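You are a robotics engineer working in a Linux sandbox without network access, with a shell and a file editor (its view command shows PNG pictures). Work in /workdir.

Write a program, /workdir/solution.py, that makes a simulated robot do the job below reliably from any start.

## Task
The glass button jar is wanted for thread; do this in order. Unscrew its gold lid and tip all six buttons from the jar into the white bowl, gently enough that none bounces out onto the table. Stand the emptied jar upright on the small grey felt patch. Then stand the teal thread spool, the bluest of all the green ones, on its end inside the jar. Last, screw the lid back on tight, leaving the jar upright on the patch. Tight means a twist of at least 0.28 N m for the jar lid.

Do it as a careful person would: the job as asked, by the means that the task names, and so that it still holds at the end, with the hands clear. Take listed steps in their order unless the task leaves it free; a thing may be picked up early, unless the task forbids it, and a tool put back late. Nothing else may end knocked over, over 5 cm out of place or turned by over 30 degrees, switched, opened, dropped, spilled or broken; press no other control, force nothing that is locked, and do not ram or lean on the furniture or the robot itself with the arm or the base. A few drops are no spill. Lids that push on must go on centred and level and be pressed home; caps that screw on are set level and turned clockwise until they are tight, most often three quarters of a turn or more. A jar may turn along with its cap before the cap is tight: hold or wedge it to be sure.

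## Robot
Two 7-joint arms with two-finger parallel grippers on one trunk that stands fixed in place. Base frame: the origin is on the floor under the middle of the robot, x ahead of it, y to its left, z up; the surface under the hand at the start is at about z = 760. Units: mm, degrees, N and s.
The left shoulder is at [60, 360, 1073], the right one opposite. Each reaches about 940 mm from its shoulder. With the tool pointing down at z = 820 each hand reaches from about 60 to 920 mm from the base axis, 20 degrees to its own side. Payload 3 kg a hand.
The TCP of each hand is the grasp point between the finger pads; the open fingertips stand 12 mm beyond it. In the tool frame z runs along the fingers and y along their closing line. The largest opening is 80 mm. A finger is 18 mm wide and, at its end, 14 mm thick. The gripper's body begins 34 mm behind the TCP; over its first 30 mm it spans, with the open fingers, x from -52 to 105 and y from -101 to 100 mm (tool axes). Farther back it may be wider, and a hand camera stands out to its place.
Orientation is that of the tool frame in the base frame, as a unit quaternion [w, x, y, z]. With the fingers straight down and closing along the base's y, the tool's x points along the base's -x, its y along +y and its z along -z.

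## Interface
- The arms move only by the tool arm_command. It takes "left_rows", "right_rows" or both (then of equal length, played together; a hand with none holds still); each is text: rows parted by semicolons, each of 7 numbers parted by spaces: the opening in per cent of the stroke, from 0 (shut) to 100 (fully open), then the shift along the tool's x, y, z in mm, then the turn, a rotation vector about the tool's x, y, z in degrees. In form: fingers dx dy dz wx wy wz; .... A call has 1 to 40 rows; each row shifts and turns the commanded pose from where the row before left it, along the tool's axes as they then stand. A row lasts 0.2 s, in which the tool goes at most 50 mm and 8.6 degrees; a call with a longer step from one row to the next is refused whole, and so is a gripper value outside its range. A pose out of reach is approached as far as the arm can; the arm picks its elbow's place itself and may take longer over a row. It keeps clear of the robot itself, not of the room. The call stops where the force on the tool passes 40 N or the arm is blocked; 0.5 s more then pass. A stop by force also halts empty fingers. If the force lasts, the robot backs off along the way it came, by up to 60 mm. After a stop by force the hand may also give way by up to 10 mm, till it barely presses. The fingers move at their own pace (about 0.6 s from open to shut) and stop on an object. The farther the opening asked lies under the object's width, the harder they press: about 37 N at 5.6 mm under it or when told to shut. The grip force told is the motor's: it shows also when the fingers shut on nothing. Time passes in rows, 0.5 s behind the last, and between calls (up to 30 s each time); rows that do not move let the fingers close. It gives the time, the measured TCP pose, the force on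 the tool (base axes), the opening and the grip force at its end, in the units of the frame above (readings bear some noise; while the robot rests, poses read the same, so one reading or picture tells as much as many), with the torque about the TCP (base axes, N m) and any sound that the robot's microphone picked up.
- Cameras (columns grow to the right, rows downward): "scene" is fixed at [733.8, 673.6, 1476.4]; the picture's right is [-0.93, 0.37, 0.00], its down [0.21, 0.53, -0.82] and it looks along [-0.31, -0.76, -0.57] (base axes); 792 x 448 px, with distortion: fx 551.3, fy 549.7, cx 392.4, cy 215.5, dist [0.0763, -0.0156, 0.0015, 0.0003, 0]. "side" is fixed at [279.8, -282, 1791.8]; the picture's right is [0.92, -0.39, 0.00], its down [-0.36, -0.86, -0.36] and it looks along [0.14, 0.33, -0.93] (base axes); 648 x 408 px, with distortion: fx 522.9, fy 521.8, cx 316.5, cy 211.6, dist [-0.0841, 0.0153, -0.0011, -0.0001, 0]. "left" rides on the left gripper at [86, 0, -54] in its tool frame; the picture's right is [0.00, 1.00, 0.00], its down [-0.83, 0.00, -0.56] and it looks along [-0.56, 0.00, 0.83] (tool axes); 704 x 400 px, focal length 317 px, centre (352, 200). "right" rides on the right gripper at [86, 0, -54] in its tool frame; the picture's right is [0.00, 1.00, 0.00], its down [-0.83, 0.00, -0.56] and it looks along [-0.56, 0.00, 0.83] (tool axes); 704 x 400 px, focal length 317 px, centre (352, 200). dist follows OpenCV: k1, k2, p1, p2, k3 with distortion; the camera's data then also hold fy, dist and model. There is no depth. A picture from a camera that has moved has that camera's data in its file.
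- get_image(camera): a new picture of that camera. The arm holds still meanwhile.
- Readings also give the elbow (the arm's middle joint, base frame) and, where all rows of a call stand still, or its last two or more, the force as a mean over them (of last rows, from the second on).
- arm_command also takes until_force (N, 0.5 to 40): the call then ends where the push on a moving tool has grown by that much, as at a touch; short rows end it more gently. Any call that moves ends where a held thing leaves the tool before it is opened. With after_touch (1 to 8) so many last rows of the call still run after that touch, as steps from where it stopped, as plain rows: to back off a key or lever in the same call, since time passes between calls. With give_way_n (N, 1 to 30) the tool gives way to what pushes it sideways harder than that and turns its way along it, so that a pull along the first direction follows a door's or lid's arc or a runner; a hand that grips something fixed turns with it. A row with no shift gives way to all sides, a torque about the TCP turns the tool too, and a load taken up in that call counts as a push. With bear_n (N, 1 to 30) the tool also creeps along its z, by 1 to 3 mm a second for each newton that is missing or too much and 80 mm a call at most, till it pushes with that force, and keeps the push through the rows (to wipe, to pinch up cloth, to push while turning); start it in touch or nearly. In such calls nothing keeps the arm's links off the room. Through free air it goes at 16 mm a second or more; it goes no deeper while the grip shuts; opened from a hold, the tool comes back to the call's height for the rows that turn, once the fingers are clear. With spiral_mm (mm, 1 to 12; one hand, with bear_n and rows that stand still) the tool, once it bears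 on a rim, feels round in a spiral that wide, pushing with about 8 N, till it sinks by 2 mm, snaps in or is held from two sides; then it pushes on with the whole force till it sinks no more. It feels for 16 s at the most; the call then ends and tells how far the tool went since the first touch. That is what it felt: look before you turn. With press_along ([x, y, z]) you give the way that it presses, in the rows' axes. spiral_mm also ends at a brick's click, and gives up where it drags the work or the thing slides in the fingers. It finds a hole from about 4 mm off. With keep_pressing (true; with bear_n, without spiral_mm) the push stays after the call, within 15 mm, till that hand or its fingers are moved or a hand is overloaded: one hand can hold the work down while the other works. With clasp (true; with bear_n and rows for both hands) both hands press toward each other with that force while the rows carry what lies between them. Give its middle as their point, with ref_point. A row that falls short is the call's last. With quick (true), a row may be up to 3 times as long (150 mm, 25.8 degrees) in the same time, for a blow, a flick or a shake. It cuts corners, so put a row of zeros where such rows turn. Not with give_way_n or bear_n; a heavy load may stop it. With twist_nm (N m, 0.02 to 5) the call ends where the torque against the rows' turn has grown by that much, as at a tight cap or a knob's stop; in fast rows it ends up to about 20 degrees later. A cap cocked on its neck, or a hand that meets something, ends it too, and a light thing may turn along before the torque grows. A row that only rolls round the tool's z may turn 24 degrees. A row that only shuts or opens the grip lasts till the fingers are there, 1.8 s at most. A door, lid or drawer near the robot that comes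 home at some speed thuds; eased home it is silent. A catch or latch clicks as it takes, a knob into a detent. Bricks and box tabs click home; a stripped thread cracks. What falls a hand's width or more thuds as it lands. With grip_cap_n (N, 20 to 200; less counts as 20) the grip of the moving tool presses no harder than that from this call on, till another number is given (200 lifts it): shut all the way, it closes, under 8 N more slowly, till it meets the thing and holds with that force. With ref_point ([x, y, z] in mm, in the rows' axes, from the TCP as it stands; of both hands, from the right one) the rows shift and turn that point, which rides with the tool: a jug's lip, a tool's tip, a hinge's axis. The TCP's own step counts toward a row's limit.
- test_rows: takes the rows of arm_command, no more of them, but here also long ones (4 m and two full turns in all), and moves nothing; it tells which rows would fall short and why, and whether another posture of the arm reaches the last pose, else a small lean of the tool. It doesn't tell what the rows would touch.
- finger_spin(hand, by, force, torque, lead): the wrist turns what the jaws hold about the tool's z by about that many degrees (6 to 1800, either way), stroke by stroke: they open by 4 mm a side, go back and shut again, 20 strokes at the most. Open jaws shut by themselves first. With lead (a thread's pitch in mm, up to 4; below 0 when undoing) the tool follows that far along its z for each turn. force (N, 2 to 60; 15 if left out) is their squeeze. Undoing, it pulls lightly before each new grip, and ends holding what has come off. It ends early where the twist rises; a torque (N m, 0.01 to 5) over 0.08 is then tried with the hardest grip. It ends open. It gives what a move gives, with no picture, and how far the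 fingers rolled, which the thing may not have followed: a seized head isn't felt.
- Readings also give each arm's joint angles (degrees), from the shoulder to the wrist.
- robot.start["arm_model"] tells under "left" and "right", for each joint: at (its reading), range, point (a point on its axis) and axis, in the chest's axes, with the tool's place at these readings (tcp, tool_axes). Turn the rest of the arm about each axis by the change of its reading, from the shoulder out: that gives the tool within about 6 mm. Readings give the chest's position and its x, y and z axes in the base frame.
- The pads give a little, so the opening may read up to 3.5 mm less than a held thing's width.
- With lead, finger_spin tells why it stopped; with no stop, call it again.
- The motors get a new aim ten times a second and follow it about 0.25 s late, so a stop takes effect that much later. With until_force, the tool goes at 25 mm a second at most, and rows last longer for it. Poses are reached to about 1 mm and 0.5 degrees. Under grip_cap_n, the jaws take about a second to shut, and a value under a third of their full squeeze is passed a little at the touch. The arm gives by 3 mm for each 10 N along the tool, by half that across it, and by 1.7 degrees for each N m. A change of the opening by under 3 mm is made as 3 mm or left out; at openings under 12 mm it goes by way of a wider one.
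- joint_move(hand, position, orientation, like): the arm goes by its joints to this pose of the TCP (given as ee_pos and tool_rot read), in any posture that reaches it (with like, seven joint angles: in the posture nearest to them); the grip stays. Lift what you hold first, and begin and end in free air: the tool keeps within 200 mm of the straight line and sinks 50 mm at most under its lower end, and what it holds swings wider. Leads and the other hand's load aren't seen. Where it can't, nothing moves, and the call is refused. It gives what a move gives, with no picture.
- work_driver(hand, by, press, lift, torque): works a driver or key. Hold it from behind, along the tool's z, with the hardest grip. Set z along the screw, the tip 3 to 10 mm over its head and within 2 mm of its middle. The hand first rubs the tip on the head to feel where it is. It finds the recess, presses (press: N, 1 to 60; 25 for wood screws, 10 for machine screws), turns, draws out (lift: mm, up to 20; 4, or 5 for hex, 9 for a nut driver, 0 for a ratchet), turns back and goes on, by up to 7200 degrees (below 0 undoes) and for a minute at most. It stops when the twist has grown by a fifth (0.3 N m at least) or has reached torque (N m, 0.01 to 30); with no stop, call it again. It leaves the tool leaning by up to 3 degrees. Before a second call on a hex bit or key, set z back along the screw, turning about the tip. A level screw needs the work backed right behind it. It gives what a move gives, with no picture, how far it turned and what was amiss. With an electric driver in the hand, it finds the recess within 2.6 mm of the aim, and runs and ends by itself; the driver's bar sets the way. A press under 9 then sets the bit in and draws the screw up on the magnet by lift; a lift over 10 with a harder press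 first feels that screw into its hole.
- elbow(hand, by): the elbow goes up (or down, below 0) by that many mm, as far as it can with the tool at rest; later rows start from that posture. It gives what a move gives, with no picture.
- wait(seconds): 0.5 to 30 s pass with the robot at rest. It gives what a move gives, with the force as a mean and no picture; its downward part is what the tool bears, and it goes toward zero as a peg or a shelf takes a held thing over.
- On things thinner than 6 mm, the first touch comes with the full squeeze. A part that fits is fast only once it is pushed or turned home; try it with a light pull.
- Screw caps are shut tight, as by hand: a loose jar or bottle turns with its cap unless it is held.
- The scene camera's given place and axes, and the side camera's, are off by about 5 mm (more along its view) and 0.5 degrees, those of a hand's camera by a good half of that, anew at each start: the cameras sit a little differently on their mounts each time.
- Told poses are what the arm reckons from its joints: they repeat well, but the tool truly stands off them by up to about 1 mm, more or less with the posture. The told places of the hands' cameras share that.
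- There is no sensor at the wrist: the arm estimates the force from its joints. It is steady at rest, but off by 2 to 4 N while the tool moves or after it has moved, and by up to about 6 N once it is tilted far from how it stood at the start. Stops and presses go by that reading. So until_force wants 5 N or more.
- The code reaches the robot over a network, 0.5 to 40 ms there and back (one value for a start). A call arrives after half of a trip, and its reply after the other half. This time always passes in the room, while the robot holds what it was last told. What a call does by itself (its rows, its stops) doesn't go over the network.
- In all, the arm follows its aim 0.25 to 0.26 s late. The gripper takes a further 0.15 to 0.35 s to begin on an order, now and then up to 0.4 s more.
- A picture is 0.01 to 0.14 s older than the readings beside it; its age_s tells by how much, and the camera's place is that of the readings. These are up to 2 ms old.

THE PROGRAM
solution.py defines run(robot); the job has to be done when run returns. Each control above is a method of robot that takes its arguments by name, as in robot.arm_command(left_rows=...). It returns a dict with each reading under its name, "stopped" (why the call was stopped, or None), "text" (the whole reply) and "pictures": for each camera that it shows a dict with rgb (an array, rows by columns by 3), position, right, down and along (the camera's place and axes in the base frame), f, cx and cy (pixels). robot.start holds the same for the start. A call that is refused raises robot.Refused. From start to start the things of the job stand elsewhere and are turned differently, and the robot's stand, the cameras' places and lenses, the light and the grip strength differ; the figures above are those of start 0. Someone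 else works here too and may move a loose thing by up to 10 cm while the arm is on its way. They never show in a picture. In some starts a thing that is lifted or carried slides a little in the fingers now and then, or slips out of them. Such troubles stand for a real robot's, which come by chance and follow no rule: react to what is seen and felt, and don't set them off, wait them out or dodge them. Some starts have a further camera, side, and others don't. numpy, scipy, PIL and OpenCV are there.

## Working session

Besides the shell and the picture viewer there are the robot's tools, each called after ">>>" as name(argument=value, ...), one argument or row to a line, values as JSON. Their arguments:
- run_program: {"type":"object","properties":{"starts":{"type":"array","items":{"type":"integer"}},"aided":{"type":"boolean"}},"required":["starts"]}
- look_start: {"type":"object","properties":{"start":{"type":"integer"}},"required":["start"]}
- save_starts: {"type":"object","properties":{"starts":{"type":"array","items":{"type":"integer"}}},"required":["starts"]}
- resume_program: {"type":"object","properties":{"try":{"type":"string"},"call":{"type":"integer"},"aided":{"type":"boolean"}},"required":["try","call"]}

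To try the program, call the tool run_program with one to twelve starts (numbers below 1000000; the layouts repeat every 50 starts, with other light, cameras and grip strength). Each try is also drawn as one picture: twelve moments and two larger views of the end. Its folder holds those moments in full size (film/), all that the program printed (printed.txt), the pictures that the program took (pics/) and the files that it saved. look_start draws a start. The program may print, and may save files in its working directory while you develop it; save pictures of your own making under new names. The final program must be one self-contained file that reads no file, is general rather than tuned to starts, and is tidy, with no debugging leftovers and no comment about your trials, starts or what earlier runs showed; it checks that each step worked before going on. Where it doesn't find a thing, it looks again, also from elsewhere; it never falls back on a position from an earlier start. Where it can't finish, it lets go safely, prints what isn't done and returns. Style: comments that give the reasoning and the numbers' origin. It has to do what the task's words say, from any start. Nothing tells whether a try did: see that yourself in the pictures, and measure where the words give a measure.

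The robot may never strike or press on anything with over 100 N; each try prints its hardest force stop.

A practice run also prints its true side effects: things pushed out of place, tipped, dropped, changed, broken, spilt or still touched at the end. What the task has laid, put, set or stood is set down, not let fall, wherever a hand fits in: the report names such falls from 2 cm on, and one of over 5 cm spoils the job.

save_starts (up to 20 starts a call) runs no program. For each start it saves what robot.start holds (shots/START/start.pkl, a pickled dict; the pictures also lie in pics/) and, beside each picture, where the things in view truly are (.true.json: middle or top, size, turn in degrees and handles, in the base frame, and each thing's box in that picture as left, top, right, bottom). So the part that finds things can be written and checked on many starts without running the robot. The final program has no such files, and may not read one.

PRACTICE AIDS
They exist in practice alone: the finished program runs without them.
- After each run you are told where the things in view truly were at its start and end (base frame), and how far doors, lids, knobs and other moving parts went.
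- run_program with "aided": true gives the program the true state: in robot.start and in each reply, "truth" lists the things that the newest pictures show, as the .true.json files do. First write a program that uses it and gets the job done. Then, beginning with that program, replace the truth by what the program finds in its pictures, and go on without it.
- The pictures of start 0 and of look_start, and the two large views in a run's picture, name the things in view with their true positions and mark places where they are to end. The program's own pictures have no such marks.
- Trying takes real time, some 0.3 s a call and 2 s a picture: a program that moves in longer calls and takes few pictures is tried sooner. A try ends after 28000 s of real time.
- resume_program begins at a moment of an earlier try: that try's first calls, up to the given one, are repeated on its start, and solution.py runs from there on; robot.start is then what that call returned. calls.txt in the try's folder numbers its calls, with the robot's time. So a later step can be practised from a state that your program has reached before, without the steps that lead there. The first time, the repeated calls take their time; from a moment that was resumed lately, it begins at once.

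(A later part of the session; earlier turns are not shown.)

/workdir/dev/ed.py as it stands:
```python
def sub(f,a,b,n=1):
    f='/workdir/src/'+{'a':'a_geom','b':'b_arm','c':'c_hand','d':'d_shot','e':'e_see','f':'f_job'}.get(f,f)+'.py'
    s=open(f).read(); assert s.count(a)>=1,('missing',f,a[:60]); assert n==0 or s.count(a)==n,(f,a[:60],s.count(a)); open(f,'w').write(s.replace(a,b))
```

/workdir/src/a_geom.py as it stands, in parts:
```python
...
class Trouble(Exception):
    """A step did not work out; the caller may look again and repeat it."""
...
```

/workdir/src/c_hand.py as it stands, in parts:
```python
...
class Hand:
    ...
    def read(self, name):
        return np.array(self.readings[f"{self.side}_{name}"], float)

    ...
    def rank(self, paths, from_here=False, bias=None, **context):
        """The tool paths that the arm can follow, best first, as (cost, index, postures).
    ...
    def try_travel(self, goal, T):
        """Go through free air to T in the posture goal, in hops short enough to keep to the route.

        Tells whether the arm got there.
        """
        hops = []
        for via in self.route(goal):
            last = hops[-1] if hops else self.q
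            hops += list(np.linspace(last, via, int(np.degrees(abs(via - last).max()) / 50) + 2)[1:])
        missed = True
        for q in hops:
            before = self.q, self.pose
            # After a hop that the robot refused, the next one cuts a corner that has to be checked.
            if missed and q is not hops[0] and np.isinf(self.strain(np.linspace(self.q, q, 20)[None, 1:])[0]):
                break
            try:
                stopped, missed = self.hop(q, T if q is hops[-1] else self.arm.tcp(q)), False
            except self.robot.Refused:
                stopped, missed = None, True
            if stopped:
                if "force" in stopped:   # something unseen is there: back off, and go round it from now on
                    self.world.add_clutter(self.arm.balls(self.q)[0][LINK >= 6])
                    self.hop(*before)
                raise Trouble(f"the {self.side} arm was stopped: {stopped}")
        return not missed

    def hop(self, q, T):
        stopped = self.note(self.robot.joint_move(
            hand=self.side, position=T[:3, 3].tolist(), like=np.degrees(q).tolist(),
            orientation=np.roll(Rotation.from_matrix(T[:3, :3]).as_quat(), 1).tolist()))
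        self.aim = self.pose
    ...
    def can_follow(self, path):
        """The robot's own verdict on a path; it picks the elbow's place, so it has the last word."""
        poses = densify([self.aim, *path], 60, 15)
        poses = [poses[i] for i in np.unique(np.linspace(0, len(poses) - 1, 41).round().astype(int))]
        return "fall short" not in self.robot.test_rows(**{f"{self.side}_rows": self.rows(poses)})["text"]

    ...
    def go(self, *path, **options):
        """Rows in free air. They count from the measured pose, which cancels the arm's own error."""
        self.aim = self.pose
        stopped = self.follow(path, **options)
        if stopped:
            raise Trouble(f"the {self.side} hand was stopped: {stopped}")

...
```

```bash
cd /workdir; cat src/d_shot.py src/e_see.py
```

```text
# ---------------------------------------------------------------- pictures

def told_pose(picture):
    return pose(picture["position"], np.transpose([picture[k] for k in ("right", "down", "along")]))


def blur(image, sigma):
    return cv2.GaussianBlur(image, (0, 0), sigma)


def sample(image, uv):
    """Image values at pixel places; pixel (0, 0) has its middle at (0.5, 0.5)."""
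    flat = (uv.reshape(-1, uv.shape[-2], 2) - 0.5).astype(np.float32)
    values = cv2.remap(image, flat, None, cv2.INTER_LINEAR, borderMode=cv2.BORDER_REPLICATE)
    return values.reshape(uv.shape[:-1] + image.shape[2:])


def table_tint(picture):
    """Channel gains that make the table grey; it fills the brighter half of a view from above."""
    rgb = blur(picture["rgb"].astype(np.float32), 2).reshape(-1, 3)
    level = rgb.mean(1)
    colour = np.median(rgb[(level > np.median(level[rgb.max(1) < 245])) & (rgb.max(1) < 245)], 0)
    return (colour.mean() / colour).astype(np.float32)


class Shot:
    """One picture with its camera's place, white-balanced, and with hidden parts marked."""

    def __init__(self, picture, correction, gains):
        self.told = told_pose(picture)
        self.frame = self.told @ correction
        self.focal = np.array([picture["f"], picture.get("fy", picture["f"])], float)
        self.centre = np.array([picture["cx"], picture["cy"]], float)
        rgb = np.ascontiguousarray(picture["rgb"])
        if picture.get("dist") is not None:
            K = np.vstack([np.column_stack([np.diag(self.focal), self.centre]), Z])
            rgb = cv2.undistort(rgb, K, np.array(picture["dist"], float))
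        # Balancing must not tint what is burnt out, so all channels are cut at the same level.
        self.rgb = np.minimum(rgb * gains, 255 * gains.min()).astype(np.float32)
        self.shown = np.zeros(rgb.shape[:2], np.float32)
        self.shown[2:-2, 2:-2] = 1

    @property
    def place(self):
        return self.frame[:3, 3]

    def project(self, points):
        local = (points - self.place) @ self.frame[:3, :3]
        return self.centre + self.focal * local[..., :2] / np.maximum(local[..., 2:], 1)

    def hit(self, uv, z):
        """Where the lines of sight through these pixels meet the level z."""
        flat = (np.asarray(uv) - self.centre) / self.focal
        sight = np.concatenate([flat, np.ones_like(flat[..., :1])], -1) @ self.frame[:3, :3].T
        return self.place + sight * (z - self.place[2]) / np.minimum(sight[..., 2:], -1e-3)

    def cover(self, points):
        """Mask of the pixels inside the outline of a convex solid."""
        mask = np.zeros(self.shown.shape, np.uint8)
        if ((points - self.place) @ self.frame[:3, 2]).min() > 5:
            cv2.fillConvexPoly(mask, cv2.convexHull(self.project(points).astype(np.int32)), 1)
        return mask > 0

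    def hide_gripper(self, T, opening, margin):
        """Mark what a gripper at T hides: pads, slanting shanks and body, grown by margin mm."""
        m, inner = margin, opening / 2
        solids = [[(x, side * y, z) for x in (-9 - m, 9 + m) for y, z in section]
                  for side in (-1, 1) for section in (
                      [(y, z) for y in (inner - m, inner + 14 + m) for z in (12 + m, -8 - m)],
                      [(inner + 4 - m, -8), (inner + 16 + m, -4), (inner + 14 - m, -36), (inner + 38 + m, -36)])]
        solids.append([(x, y, z) for x in (-20, 20) for y in (-100, 100) for z in (-34, -110)])
        for solid in solids:
            self.shown[self.cover(np.array(solid) @ T[:3, :3].T + T[:3, 3])] = 0

    def plan(self, image, z, centre, reach, scale):
        """The image as seen straight from above at level z: values, where they are valid, places."""
        steps = np.arange(-reach, reach + scale, scale)
        points = np.dstack([*np.meshgrid(centre[0] + steps, centre[1] + steps, indexing="ij"),
                            np.full((len(steps),) * 2, z)])
        uv = self.project(points)
        return sample(image, uv), sample(self.shown, uv) > 0.99, points

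    def tones(self, sigma):
        """Log brightness, and how yellow and how green each pixel is, free of the exposure."""
        r, g, b = np.log(blur(self.rgb, sigma) + 8).transpose(2, 0, 1)
        return (r + g + b) / 3, (r + g) / 2 - b, g - r


# ---------------------------------------------------------------- finding things

def ramp(value, zero, one):
    return ((value - zero) / (one - zero)).clip(0, 1)


def goldness(shot):
    """The gold measures 0.4 to 0.8 in yellow, the jar's cream label and the floor under 0.25."""
    _, yellow, green = shot.tones(0.8)
    return ramp(yellow, 0.15, 0.45) * ramp(green, -0.42, -0.28) * ramp(green, 0.2, 0.08)


def greens(shot, sigma):
    """How surely a pixel is green thread, and how blue that green is (0 none, 1 cyan)."""
    r, g, b = blur(shot.rgb, sigma).transpose(2, 0, 1)
    green = ramp(np.log((g + 8) / (r + 8)), 0.15, 0.5) * (g > 0.95 * b)
    return green, (b - r) / np.maximum(g - r, 6)


def tealness(shot):
    """The teal thread measures about 0.7 in blueness, the other greens 0.25 to 0.46."""
    return greens(shot, 0.8)[0] * ramp(greens(shot, 1.5)[1], 0.45, 0.6)


def circle(radius, z=0.0):
    a = np.linspace(0, 2 * np.pi, 60, endpoint=False)
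    return np.column_stack([radius * np.cos(a), radius * np.sin(a), np.full(60, z)])


# Points whose hull is each thing's outline, in its own frame. The lid's origin is the middle of its
# top, the jar's that of its base, the spool's its centre with z along the core.
LID_SHAPE = np.vstack([circle(LID_R), circle(LID_R, -LID_H)])
CAPPED_SHAPE = np.vstack([circle(LID_R), circle(LID_R - 0.5, RING_H - LID_TOP)])
RING_SHAPE = circle(RING_R, RING_H)
JAR_SHAPE = np.vstack([circle(JAR_R + 1), circle(JAR_R + 1, 70), circle(LID_R + 1, LID_TOP + 1)])
SPOOL_SHAPE = np.vstack([circle(SPOOL_R - 0.4 - inset, end * (SPOOL_L / 2 - 1.5 + inset))
                         for end in (-1, 1) for inset in (0, 1.5)])
FELT_SHAPE = np.array([(a * FELT_SIZE[0] / 2, b * FELT_SIZE[1] / 2, 0) for a in (-1, 1) for b in (-1, 1)])


def outline(shot, points):
    """Sides of the convex outline of points in the picture: starts, vectors, outward normals."""
    uv = shot.project(points)
    corners = uv[cv2.convexHull(uv.astype(np.float32), returnPoints=False)[:, 0]]
    sides = np.roll(corners, -1, 0) - corners
    return corners, sides, unit(sides[:, ::-1] * (1, -1))


def fit_outline(views, shape, T, slack, search, ridge=False):
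    """Move a shape from the pose T until its outline lies on the edge of a score image.

    views are (shot, score) pairs, with the score high inside the thing, or along a thin ridge.
    slack is how far each of the shifts along, and turns about, the base axes may be expected to go.
    search is how many mm off the outline may be. Gives the pose and the share of the visible
    outline that was found.
    """
    def placed(x):
        x = x * slack
        return pose(T[:3, 3] + x[:3], turn(x[3:], 1) @ T[:3, :3])

    def offsets(x):
        points = shape @ placed(x)[:3, :3].T + placed(x)[:3, 3]
        parts = []
        for (shot, _), edge in zip(views, edges):
            corners, _, normals = outline(shot, points)
            parts.append((edge @ normals.T - (corners * normals).sum(1)).max(1))
        return np.concatenate(parts)

    def misfit(x):
        # Edges far off the outline belong to something else and count less and less. Neighbouring
        # edge points err together, so all of them count as about a dozen good to a pixel.
        d = offsets(x) / spread
        return np.append(0.3 * spread * np.sign(d) * np.sqrt(np.log1p(d * d)), x)

    slack, x = np.array(slack, float), np.zeros(6)
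    for width in (search, search, search / 2, search / 4, 0):
        edges, tried = [], 0
        for shot, score in views:
            corners, sides, normals = outline(shot, shape @ placed(x)[:3, :3].T + placed(x)[:3, 3])
            ends = np.cumsum(np.linalg.norm(sides, axis=1))
            along = (np.arange(150) + 0.5) * ends[-1] / 150
            i = np.searchsorted(ends, along)
            spots = corners[i] + sides[i] - unit(sides[i]) * (ends[i] - along)[:, None]
            per_mm = shot.focal[0] / max((placed(x)[:3, :3] @ shape.mean(0) + placed(x)[:3, 3] - shot.place)
                                         @ shot.frame[:3, 2], 30)
            reach = 4 + width * per_mm
            t = np.arange(-reach, reach + 0.1, 0.25)
            profiles = sample(score, spots[:, None] + t[:, None] * normals[i][:, None])
            if ridge:   # matched to the ring's 3 mm wire
                response = ndimage.gaussian_filter1d(profiles, 4 * max(per_mm, 1), axis=1)
            else:       # a full step comes out near 1
                response = -16 * ndimage.gaussian_filter1d(profiles, 4, axis=1, order=1)
            best = (response * np.exp(-0.5 * (t / reach) ** 2)).argmax(1)
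            edge = spots + t[best, None] * normals[i]
            shown = sample(shot.shown, np.stack([spots, edge])).min(0) > 0.99
            found = shown & (response[np.arange(150), best] > 0.15) & (abs(t[best]) < reach - 0.5)
            edges.append(edge[found])
            tried += shown.sum()
        if sum(map(len, edges)) < 20:
            return T, 0.0
        spread = max(1.0, reach / 5)
        x = least_squares(misfit, x, diff_step=None, max_nfev=15).x
    return placed(x), (abs(offsets(x)) < max(1.5, 0.7 * per_mm)).sum() / max(tried, 50)


def correlate(image, kernel):
    return cv2.filter2D(image.astype(np.float32), -1, kernel.astype(np.float32), borderType=cv2.BORDER_CONSTANT)


def stencil(reach, scale):
    steps = scale * np.arange(-int(reach / scale), int(reach / scale) + 1)
    return np.meshgrid(steps, steps, indexing="ij")


def mean_under(values, valid, kernel, least=0.6):
    """Mean of the valid values under a kernel; where less than least of it is seen, it fades."""
    return correlate(values * valid, kernel) / np.maximum(correlate(valid, kernel), least * kernel.sum())


def peak(score, points):
    i = np.unravel_index(score.argmax(), score.shape)
    return points[i], score[i]


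ON_TABLE = (5, 5, 0.01, 0.01, 0.01, 0.01)   # slack of a thing that stands at a known height
ANY_HEIGHT = (5, 5, 10, 0.01, 0.01, 0.01)
ANY_WAY = (5, 5, 5, 8, 8, 8)


def find_lid(shot, z, near, reach, shape=LID_SHAPE, slack=ON_TABLE):
    """Pose of a gold lid whose top is at about the level z, or None."""
    gold = goldness(shot)
    values, valid, points = shot.plan(gold, z, near, reach + 40, 2.0)
    radius = np.hypot(*stencil(40, 2.0))
    score = mean_under(values, valid, radius < LID_R - 2) - mean_under(values, valid, abs(radius - LID_R - 8) < 4)
    for _ in range(3):
        centre, match = peak(score, points)
        if match < 0.35:
            break
        T, share = fit_outline([(shot, gold)], shape, pose(centre), slack, 10)
        if share > 0.6:
            return T
        score[apart(points, centre) < 40] = 0
    return None


def find_ring(shot, base, near, reach, slack=ON_TABLE):
    """Pose of the open jar, standing at the level base, from the gold ring on its neck; or None."""
    gold = goldness(shot)
    values, valid, points = shot.plan(gold, base + RING_H, near, reach + 40, 1.5)
    off = np.hypot(*stencil(36, 1.5)) - RING_R
    wire, within, without = (mean_under(values, valid, abs(off - d) < 2) for d in (0, -7, 7))
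    centre, match = peak(wire - np.maximum(within, without), points)
    T, share = fit_outline([(shot, gold)], RING_SHAPE, pose(at_height(centre, base)), slack, 6, ridge=True)
    return T if match > 0.1 and share > 0.55 else None


def slopes(shot, z, near, reach, scale):
    """Plan view of the sharp edges (gradient per mm), of brightness and of colourfulness.

    Shadows have soft borders, and taking out the blurred gradient drops them.
    """
    light, yellow, green = shot.tones(0.7)
    values, valid, points = shot.plan(np.dstack([light, np.hypot(yellow, green)]), z, near, reach, scale)
    light, colour = values.transpose(2, 0, 1)
    dx, dy = np.gradient(blur(light, 0.8) - blur(light, 3), scale)
    return dx, dy, light, blur(colour, 2), ndimage.binary_erosion(valid, iterations=2), points


def find_bowl(shot, near, reach, least=0.7):
    """Pose of the bowl's foot, or None, and its match.

    White on white, it shows by its rim, of which the share least has to be in view.
    """
    dx, dy, light, colour, valid, points = slopes(shot, TABLE + BOWL_H, near, reach + 70, 1.5)
    if not valid.any():
        return None, 0.0
    weight = valid * (dx * dx + dy * dy) / (dx * dx + dy * dy + 0.003 ** 2)
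    x, y = stencil(66, 1.5)
    radius = np.hypot(x, y)
    rim = abs(radius - BOWL_R + 1) < 2.5
    # Even multiples of the angle let dark-to-light and light-to-dark edges count alike, and three
    # of them make the match sharp in direction: a rim scores over 0.44, other things up to 0.3.
    score = sum(correlate(weight * wave(k * np.arctan2(dy, dx)), rim * wave(k * np.arctan2(y, x)))
                for k in (2, 4, 6) for wave in (np.cos, np.sin)) / 3
    score /= np.maximum(correlate(valid, rim), least * rim.sum())
    white = (colour < 0.15) & (light > np.percentile(light[valid], 75) - 0.9)
    score *= ramp(mean_under(white, valid, abs(radius - 50) < 8, 0.8 * least), 0.3, 0.7)
    centre, match = peak(score * (points[..., 0] > GRID_ORIGIN[0] + 60) * (apart(points, near) < reach + 10), points)
    # With so little room to stray in, a close search can trust a weaker match.
    return pose(at_height(centre, TABLE)) if match > (0.36 if reach > 30 else 0.25) else None, match


def find_felt(shot, near, reach, jar=None, was=None):
    """Pose of the felt's top, or None, and its match.

    It is a dark, plain and colourless rectangle. Most of its border has to be in view, unless the
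    jar is close enough to hide it. One corner alone fits two ways; its last pose, was, then decides.
    """
    dx, dy, light, colour, valid, points = slopes(shot, TABLE + FELT_H, near, reach + 70, 2.0)
    least = 0.7 if jar is None else np.interp(apart(points, jar), (40, 130, 180), (0.3, 0.4, 0.7))
    size = np.sqrt(dx * dx + dy * dy + 0.015 ** 2)
    dx, dy = dx / size * valid, dy / size * valid
    grey = (colour < 0.2) * (size < 0.03)
    x, y = stencil(68, 2.0)
    best = (0, near, 0)
    for heading in range(0, 180, 4):
        u, v = toward(heading)[:2], toward(heading + 90)[:2]
        a, b = x * u[0] + y * u[1], x * v[0] + y * v[1]
        over_a, over_b = abs(a) - FELT_SIZE[0] / 2, abs(b) - FELT_SIZE[1] / 2
        border = abs(np.maximum(over_a, over_b)) < 2
        normal = np.where((over_a > over_b)[..., None], np.sign(a)[..., None] * u, np.sign(b)[..., None] * v)
        score = ((correlate(dx, border * normal[..., 0]) + correlate(dy, border * normal[..., 1]))
                 / np.maximum(correlate(valid, border), least * border.sum()))
        inside = abs(np.maximum(over_a, over_b) + 9) < 4
        centre, match = peak(score * mean_under(grey, valid, inside, least - 0.25), points)
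        match *= 0.88 if was is not None and abs(toward(heading) @ was[:3, 0]) < 0.7 else 1
        best = max(best, (match, centre, heading), key=lambda b: b[0])
    match, centre, heading = best
    return pose(centre, turn(Z, heading)) if match > (0.55 if reach > 150 else 0.5) else None, match


def buttons_in(shot, jar):
    """Whether anything as big as a button shows on the floor of the jar, seen from straight above."""
    values, valid, points = shot.plan(np.log(blur(shot.rgb, 1.5) + 8), jar[2] + JAR_FLOOR + 2, jar, 30, 1.0)
    floor = valid & (apart(points, jar) < 26)
    odd = floor & (abs(values - np.percentile(values[floor], 40, axis=0)).max(-1) > 0.3)
    return ndimage.binary_opening(ndimage.binary_closing(odd, iterations=2), np.hypot(*stencil(5, 1)) < 5.5).any()


def bluest_green(shot, near, reach):
    """Middle of the bluest patch of green thread as wide as a spool, and its blueness."""
    green, blue = greens(shot, 1.0)
    values, valid, points = shot.plan(np.dstack([green, green * blue]), TABLE + 25, near, reach + 15, 2.0)
    patch = np.hypot(*stencil(12, 2.0)) < 12
    share, blueness = (mean_under(v, valid, patch) for v in values.transpose(2, 0, 1))
    solid = mean_under(ndimage.binary_fill_holes(values[..., 0] > 0.5), valid, patch)   # the core leaves a hole
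    return peak(blueness / np.maximum(share, 0.5) * (solid > 0.85), points)


def find_spool(shot, near, reach):
    """Pose of the teal spool, lying or standing on the table, or None."""
    centre, blueness = bluest_green(shot, near, reach)
    if blueness < 0.55:
        return None
    teal = tealness(shot)
    values, _, points = shot.plan(teal, TABLE + SPOOL_R, centre, 60, 1.0)
    labels, _ = ndimage.label(ndimage.binary_opening(ndimage.binary_fill_holes(values > 0.5), iterations=4))
    patch = points[labels == max(labels[55:66, 55:66].max(), 1)]
    if len(patch) < 500:
        return None
    middle, lengthwise = patch.mean(0), np.linalg.eigh(np.cov(patch.T))[1][:, 2]
    lying = fit_outline([(shot, teal)], SPOOL_SHAPE, pose(middle, swing(Z, lengthwise)), (5, 5, 0.01, 0.01, 0.01, 15), 6)
    middle = shot.hit(shot.project(middle), TABLE + SPOOL_L / 2 + STUB)
    standing = fit_outline([(shot, teal)], SPOOL_SHAPE, pose(middle), ON_TABLE, 6)
    T, share = max(lying, standing, key=lambda fit: fit[1])
    return T if share > 0.45 else None


def spool_lean(shot, jar):
    """How far the core is off the middle of the thread, seen from straight above; None if the jar
    holds no spool. Resting on the thread's edge, 16 degrees over, the spool shows 4 mm or more."""
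    values, _, points = shot.plan(greens(shot, 0.8)[0], jar[2] + JAR_FLOOR + STUB + SPOOL_L, jar, JAR_R, 0.5)
    whole = ndimage.binary_fill_holes(values > 0.5)
    core = ndimage.binary_opening(whole & (values <= 0.5), iterations=5)
    if whole.sum() * 0.5 ** 2 < 0.6 * np.pi * SPOOL_R ** 2:
        return None
    return apart(points[core].mean(0), points[whole].mean(0)) if core.any() else SPOOL_R


def bare_table(shot):
    """Mask of the table's bare top: the largest smooth and colourless stretch of the picture."""
    light, yellow, green = shot.tones(1.2)
    rough = np.hypot(*np.gradient(light)) > 0.022
    level = np.percentile(light[shot.shown > 0], 75)
    plain = ~rough & (np.hypot(yellow, green) < 0.16) & (light > level - 1.0) & (shot.shown > 0)
    # Specks are grain or stains; opening then cuts the leaks through faint outlines.
    labels, _ = ndimage.label(~plain, np.ones((3, 3)))
    plain |= np.bincount(labels.ravel())[labels] < 25
    labels, _ = ndimage.label(ndimage.binary_opening(plain, np.hypot(*stencil(4, 1)) < 4.5))
    sizes = np.bincount(labels.ravel())
    sizes[0] = 0
    return labels == sizes.argmax()


def stereo_points(first, second):
    """Points that stand above the table, from two shots of which second is taken further right."""
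    uv = np.dstack(np.indices(first.shown.shape)[::-1]) + 0.5
    ground = first.hit(uv, TABLE)
    # Laid over each other at the table's level, the shots differ only by the parallax of height.
    there = second.project(ground)
    pair = [np.log(rgb + 8) for rgb in (first.rgb, sample(second.rgb, there))]
    pair = [(128 + 70 * (blur(p, 0.8) - np.median(p))).clip(0, 255).astype(np.uint8) for p in pair]
    matcher = cv2.StereoSGBM_create(minDisparity=-4, numDisparities=96, blockSize=7, P1=1200, P2=6000,
                                    uniquenessRatio=15, speckleWindowSize=200, speckleRange=1)
    parallax = matcher.compute(*(np.pad(p, ((0, 0), (96, 4), (0, 0)), "edge") for p in pair))[:, 96:-4] / 16
    good = ((parallax > 0) & (first.shown > 0) & ~bare_table(first)
            & (sample(second.shown, there - np.dstack([parallax, 0 * parallax])) > 0.99))
    sight = ground[good] - first.place
    base = np.linalg.norm(second.place - first.place)
    return first.place + sight / (1 + parallax[good] * (sight @ first.frame[:3, 2]) / (first.focal[0] * base))[:, None]


def clutter_map(pairs):
    """Height of whatever stands on each cell of the map, and the cells seen to be bare."""
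    points = np.vstack([stereo_points(*pair) for pair in pairs])
    bare = np.zeros(GRID_SHAPE, bool)
    for shot in (shot for pair in pairs for shot in pair):
        table = bare_table(shot).astype(np.float32)
        bare |= sample(table, shot.project(grid_points())) > 0.99
        # A point through which some camera sees bare table is a false match.
        uv = shot.project(points).astype(int).clip(0, np.array(table.shape[::-1]) - 1)
        points = points[table[uv[:, 1], uv[:, 0]] == 0]
    cells = np.rint((points[:, :2] - GRID_ORIGIN) / CELL).astype(int)
    inside = ((cells >= 0) & (cells < GRID_SHAPE)).all(1)
    heights = np.zeros(GRID_SHAPE)
    np.maximum.at(heights, tuple(cells[inside].T), points[inside, 2] - TABLE)
    heights = ndimage.median_filter(heights, 3)
    # Bare table also shows under what juts out from a tall thing, such as a lever. The ends of such
    # thin parts are seen poorly, so all that is tall is grown by 20 mm.
    tall = heights > 200
    tall &= ndimage.binary_propagation(tall & ~bare, mask=ndimage.binary_dilation(tall, iterations=6))
    grown = ndimage.maximum_filter((heights + 20) * tall, footprint=np.hypot(*stencil(20, CELL)) <= 20)
    return np.maximum(np.maximum(heights, 15) * ~bare, grown), bare


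def obstacles_round(shot, spool):
    """Places at half a spool's height, near the teal one, where there is something else."""
    green = greens(shot, 1.0)[0] > 0.5
    itself = ndimage.binary_dilation(shot.cover(SPOOL_SHAPE @ spool[:3, :3].T + spool[:3, 3]), iterations=3)
    # Contact shadows and cores border on the thread; they are not things of their own.
    other = ~bare_table(shot) & ~ndimage.binary_dilation(green, iterations=22)
    taken = ndimage.binary_opening((green & ~itself) | other, iterations=2)
    values, valid, points = shot.plan(taken.astype(np.float32), spool[2, 3], spool[:3, 3], 90, 1.5)
    return points[(values > 0.5) & valid]


def camera_correction(sightings):
    """The camera's true place in its told frame, from (told frame, pose) sightings of the lid.

    The lid stands still at a known height, so all that differs between the sightings is the
    camera's doing. The priors are the 3 mm and 0.3 degrees that the cameras are said to be off.
    Also gives the worst misfit in mm.
    """
    seen = [(told, np.linalg.inv(told) @ T[:, 3]) for told, T in sightings]

    def misfit(x):
        correction = pose(x[:3], turn(x[3:6], 1))
        tops = np.array([(told @ correction @ local)[:3] for told, local in seen])
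        return np.concatenate([(tops - at_height(x[6:], TABLE + LID_TOP)).ravel() / 0.5, x[:3] / 3, x[3:6] / 0.3])

    fit = least_squares(misfit, np.append(np.zeros(6), sightings[0][1][:2, 3]))
    return pose(fit.x[:3], turn(fit.x[3:6], 1)), 0.5 * abs(fit.fun[:-6]).max()
```

```bash
cd /workdir; cat dev/ed.py; cat mk st; cat > /tmp/e.py <<'EOF'
exec(open('dev/ed.py').read())
sub('c', '''                raise Trouble(f"the {self.side} arm was stopped: {stopped}")
        return not missed
''', '''                raise Trouble(f"the {self.side} arm was stopped: {stopped}")
        # joint_move keeps the two hands farther apart than they need be; rows can go the last bit.
        if missed and abs(goal - self.q).max() < 1 and self.rank([[T]], from_here=True) and self.can_follow([T]):
            self.go(T, step=20)
            return True
        return not missed
''')
EOF
python3 /tmp/e.py && ./mk d
```

```text
def sub(f,a,b,n=1):
    f='/workdir/src/'+{'a':'a_geom','b':'b_arm','c':'c_hand','d':'d_shot','e':'e_see','f':'f_job'}.get(f,f)+'.py'
    s=open(f).read(); assert s.count(a)>=1,('missing',f,a[:60]); assert n==0 or s.count(a)==n,(f,a[:60],s.count(a)); open(f,'w').write(s.replace(a,b))
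#!/bin/bash
# ./mk            final program;  ./mk d  with debug wrapper;  ./mk d STATEFILE STEP [extra.py]  resume
cd /workdir
python3 - "$@" <<'P'
import sys,glob
s='\n\n'.join(open(f).read().rstrip('\n')+'\n' for f in sorted(glob.glob('src/*.py')))
a=sys.argv[1:]
if a:
    s+=open('dev/dbg.py').read()
    if len(a)>2: s+='\nRESUME=(%r,%r)\n'%('/workdir/'+a[1],a[2])
    if len(a)>3: s+=open(a[3]).read()
    if len(a)==2: s+=open(a[1]).read()
open('solution.py','w').write(s)
compile(s,'solution.py','exec')
P
python3 -m pyflakes solution.py 2>/dev/null | grep -v "imported but\|redefinition" ; wc -l solution.py
#!/usr/bin/env python3
# ./st RUN...: short story of runs (troubles, key measures, final truth)
import sys,glob,re,pickle
for r in sys.argv[1:]:
  for d in sorted(glob.glob(f'/workdir/runs/{r}*')):
    L=open(d+'/log.txt').read().split('\n'); out=[]
    for i,l in enumerate(L):
        w=l.split()
        if len(w)<3: continue
        if w[2]=='!!' and not (i and L[i-1].split()[2:3]==['!!']): out.append(f"{w[0]}!{w[3]}:{' '.join(w[4:])[:70]}")
        if w[2] in('rock_jar','shift_jar','roll_spool','REFUSED','insert_spool') or w[2]=='<pick_spool': out.append(w[0]+':'+w[2].strip('<')+(w[4][0] if w[2][0]=='<' else ''))
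        if w[2]=='<spool_in_jar': out.append('lean '+w[4])
        if w[2]=='TEXT': out.append(w[0]+':'+w[-1])
    T={}
    for f in sorted(glob.glob(d+'/[0-9]*.pkl'),key=lambda f:int(f.split('/')[-1].split('_')[0]))[-12:]:
        for t in pickle.load(open(f,'rb'))['truth'] or []:
            if t['name']=='thread spool' and t['size'][0]!=35 or t['name']=='felt patch' and t['size'][:2]!=[73,103]: continue
            T[t['name']]=t
    print(d.split('/')[-1],' '.join(out),'|',*[f"{k.split()[-1]} {[int(x) for x in T[k]['centre']]} t{T[k].get('tilt')}" for k in ('button jar','felt patch','thread spool','jar lid') if k in T])
2187 solution.py
```

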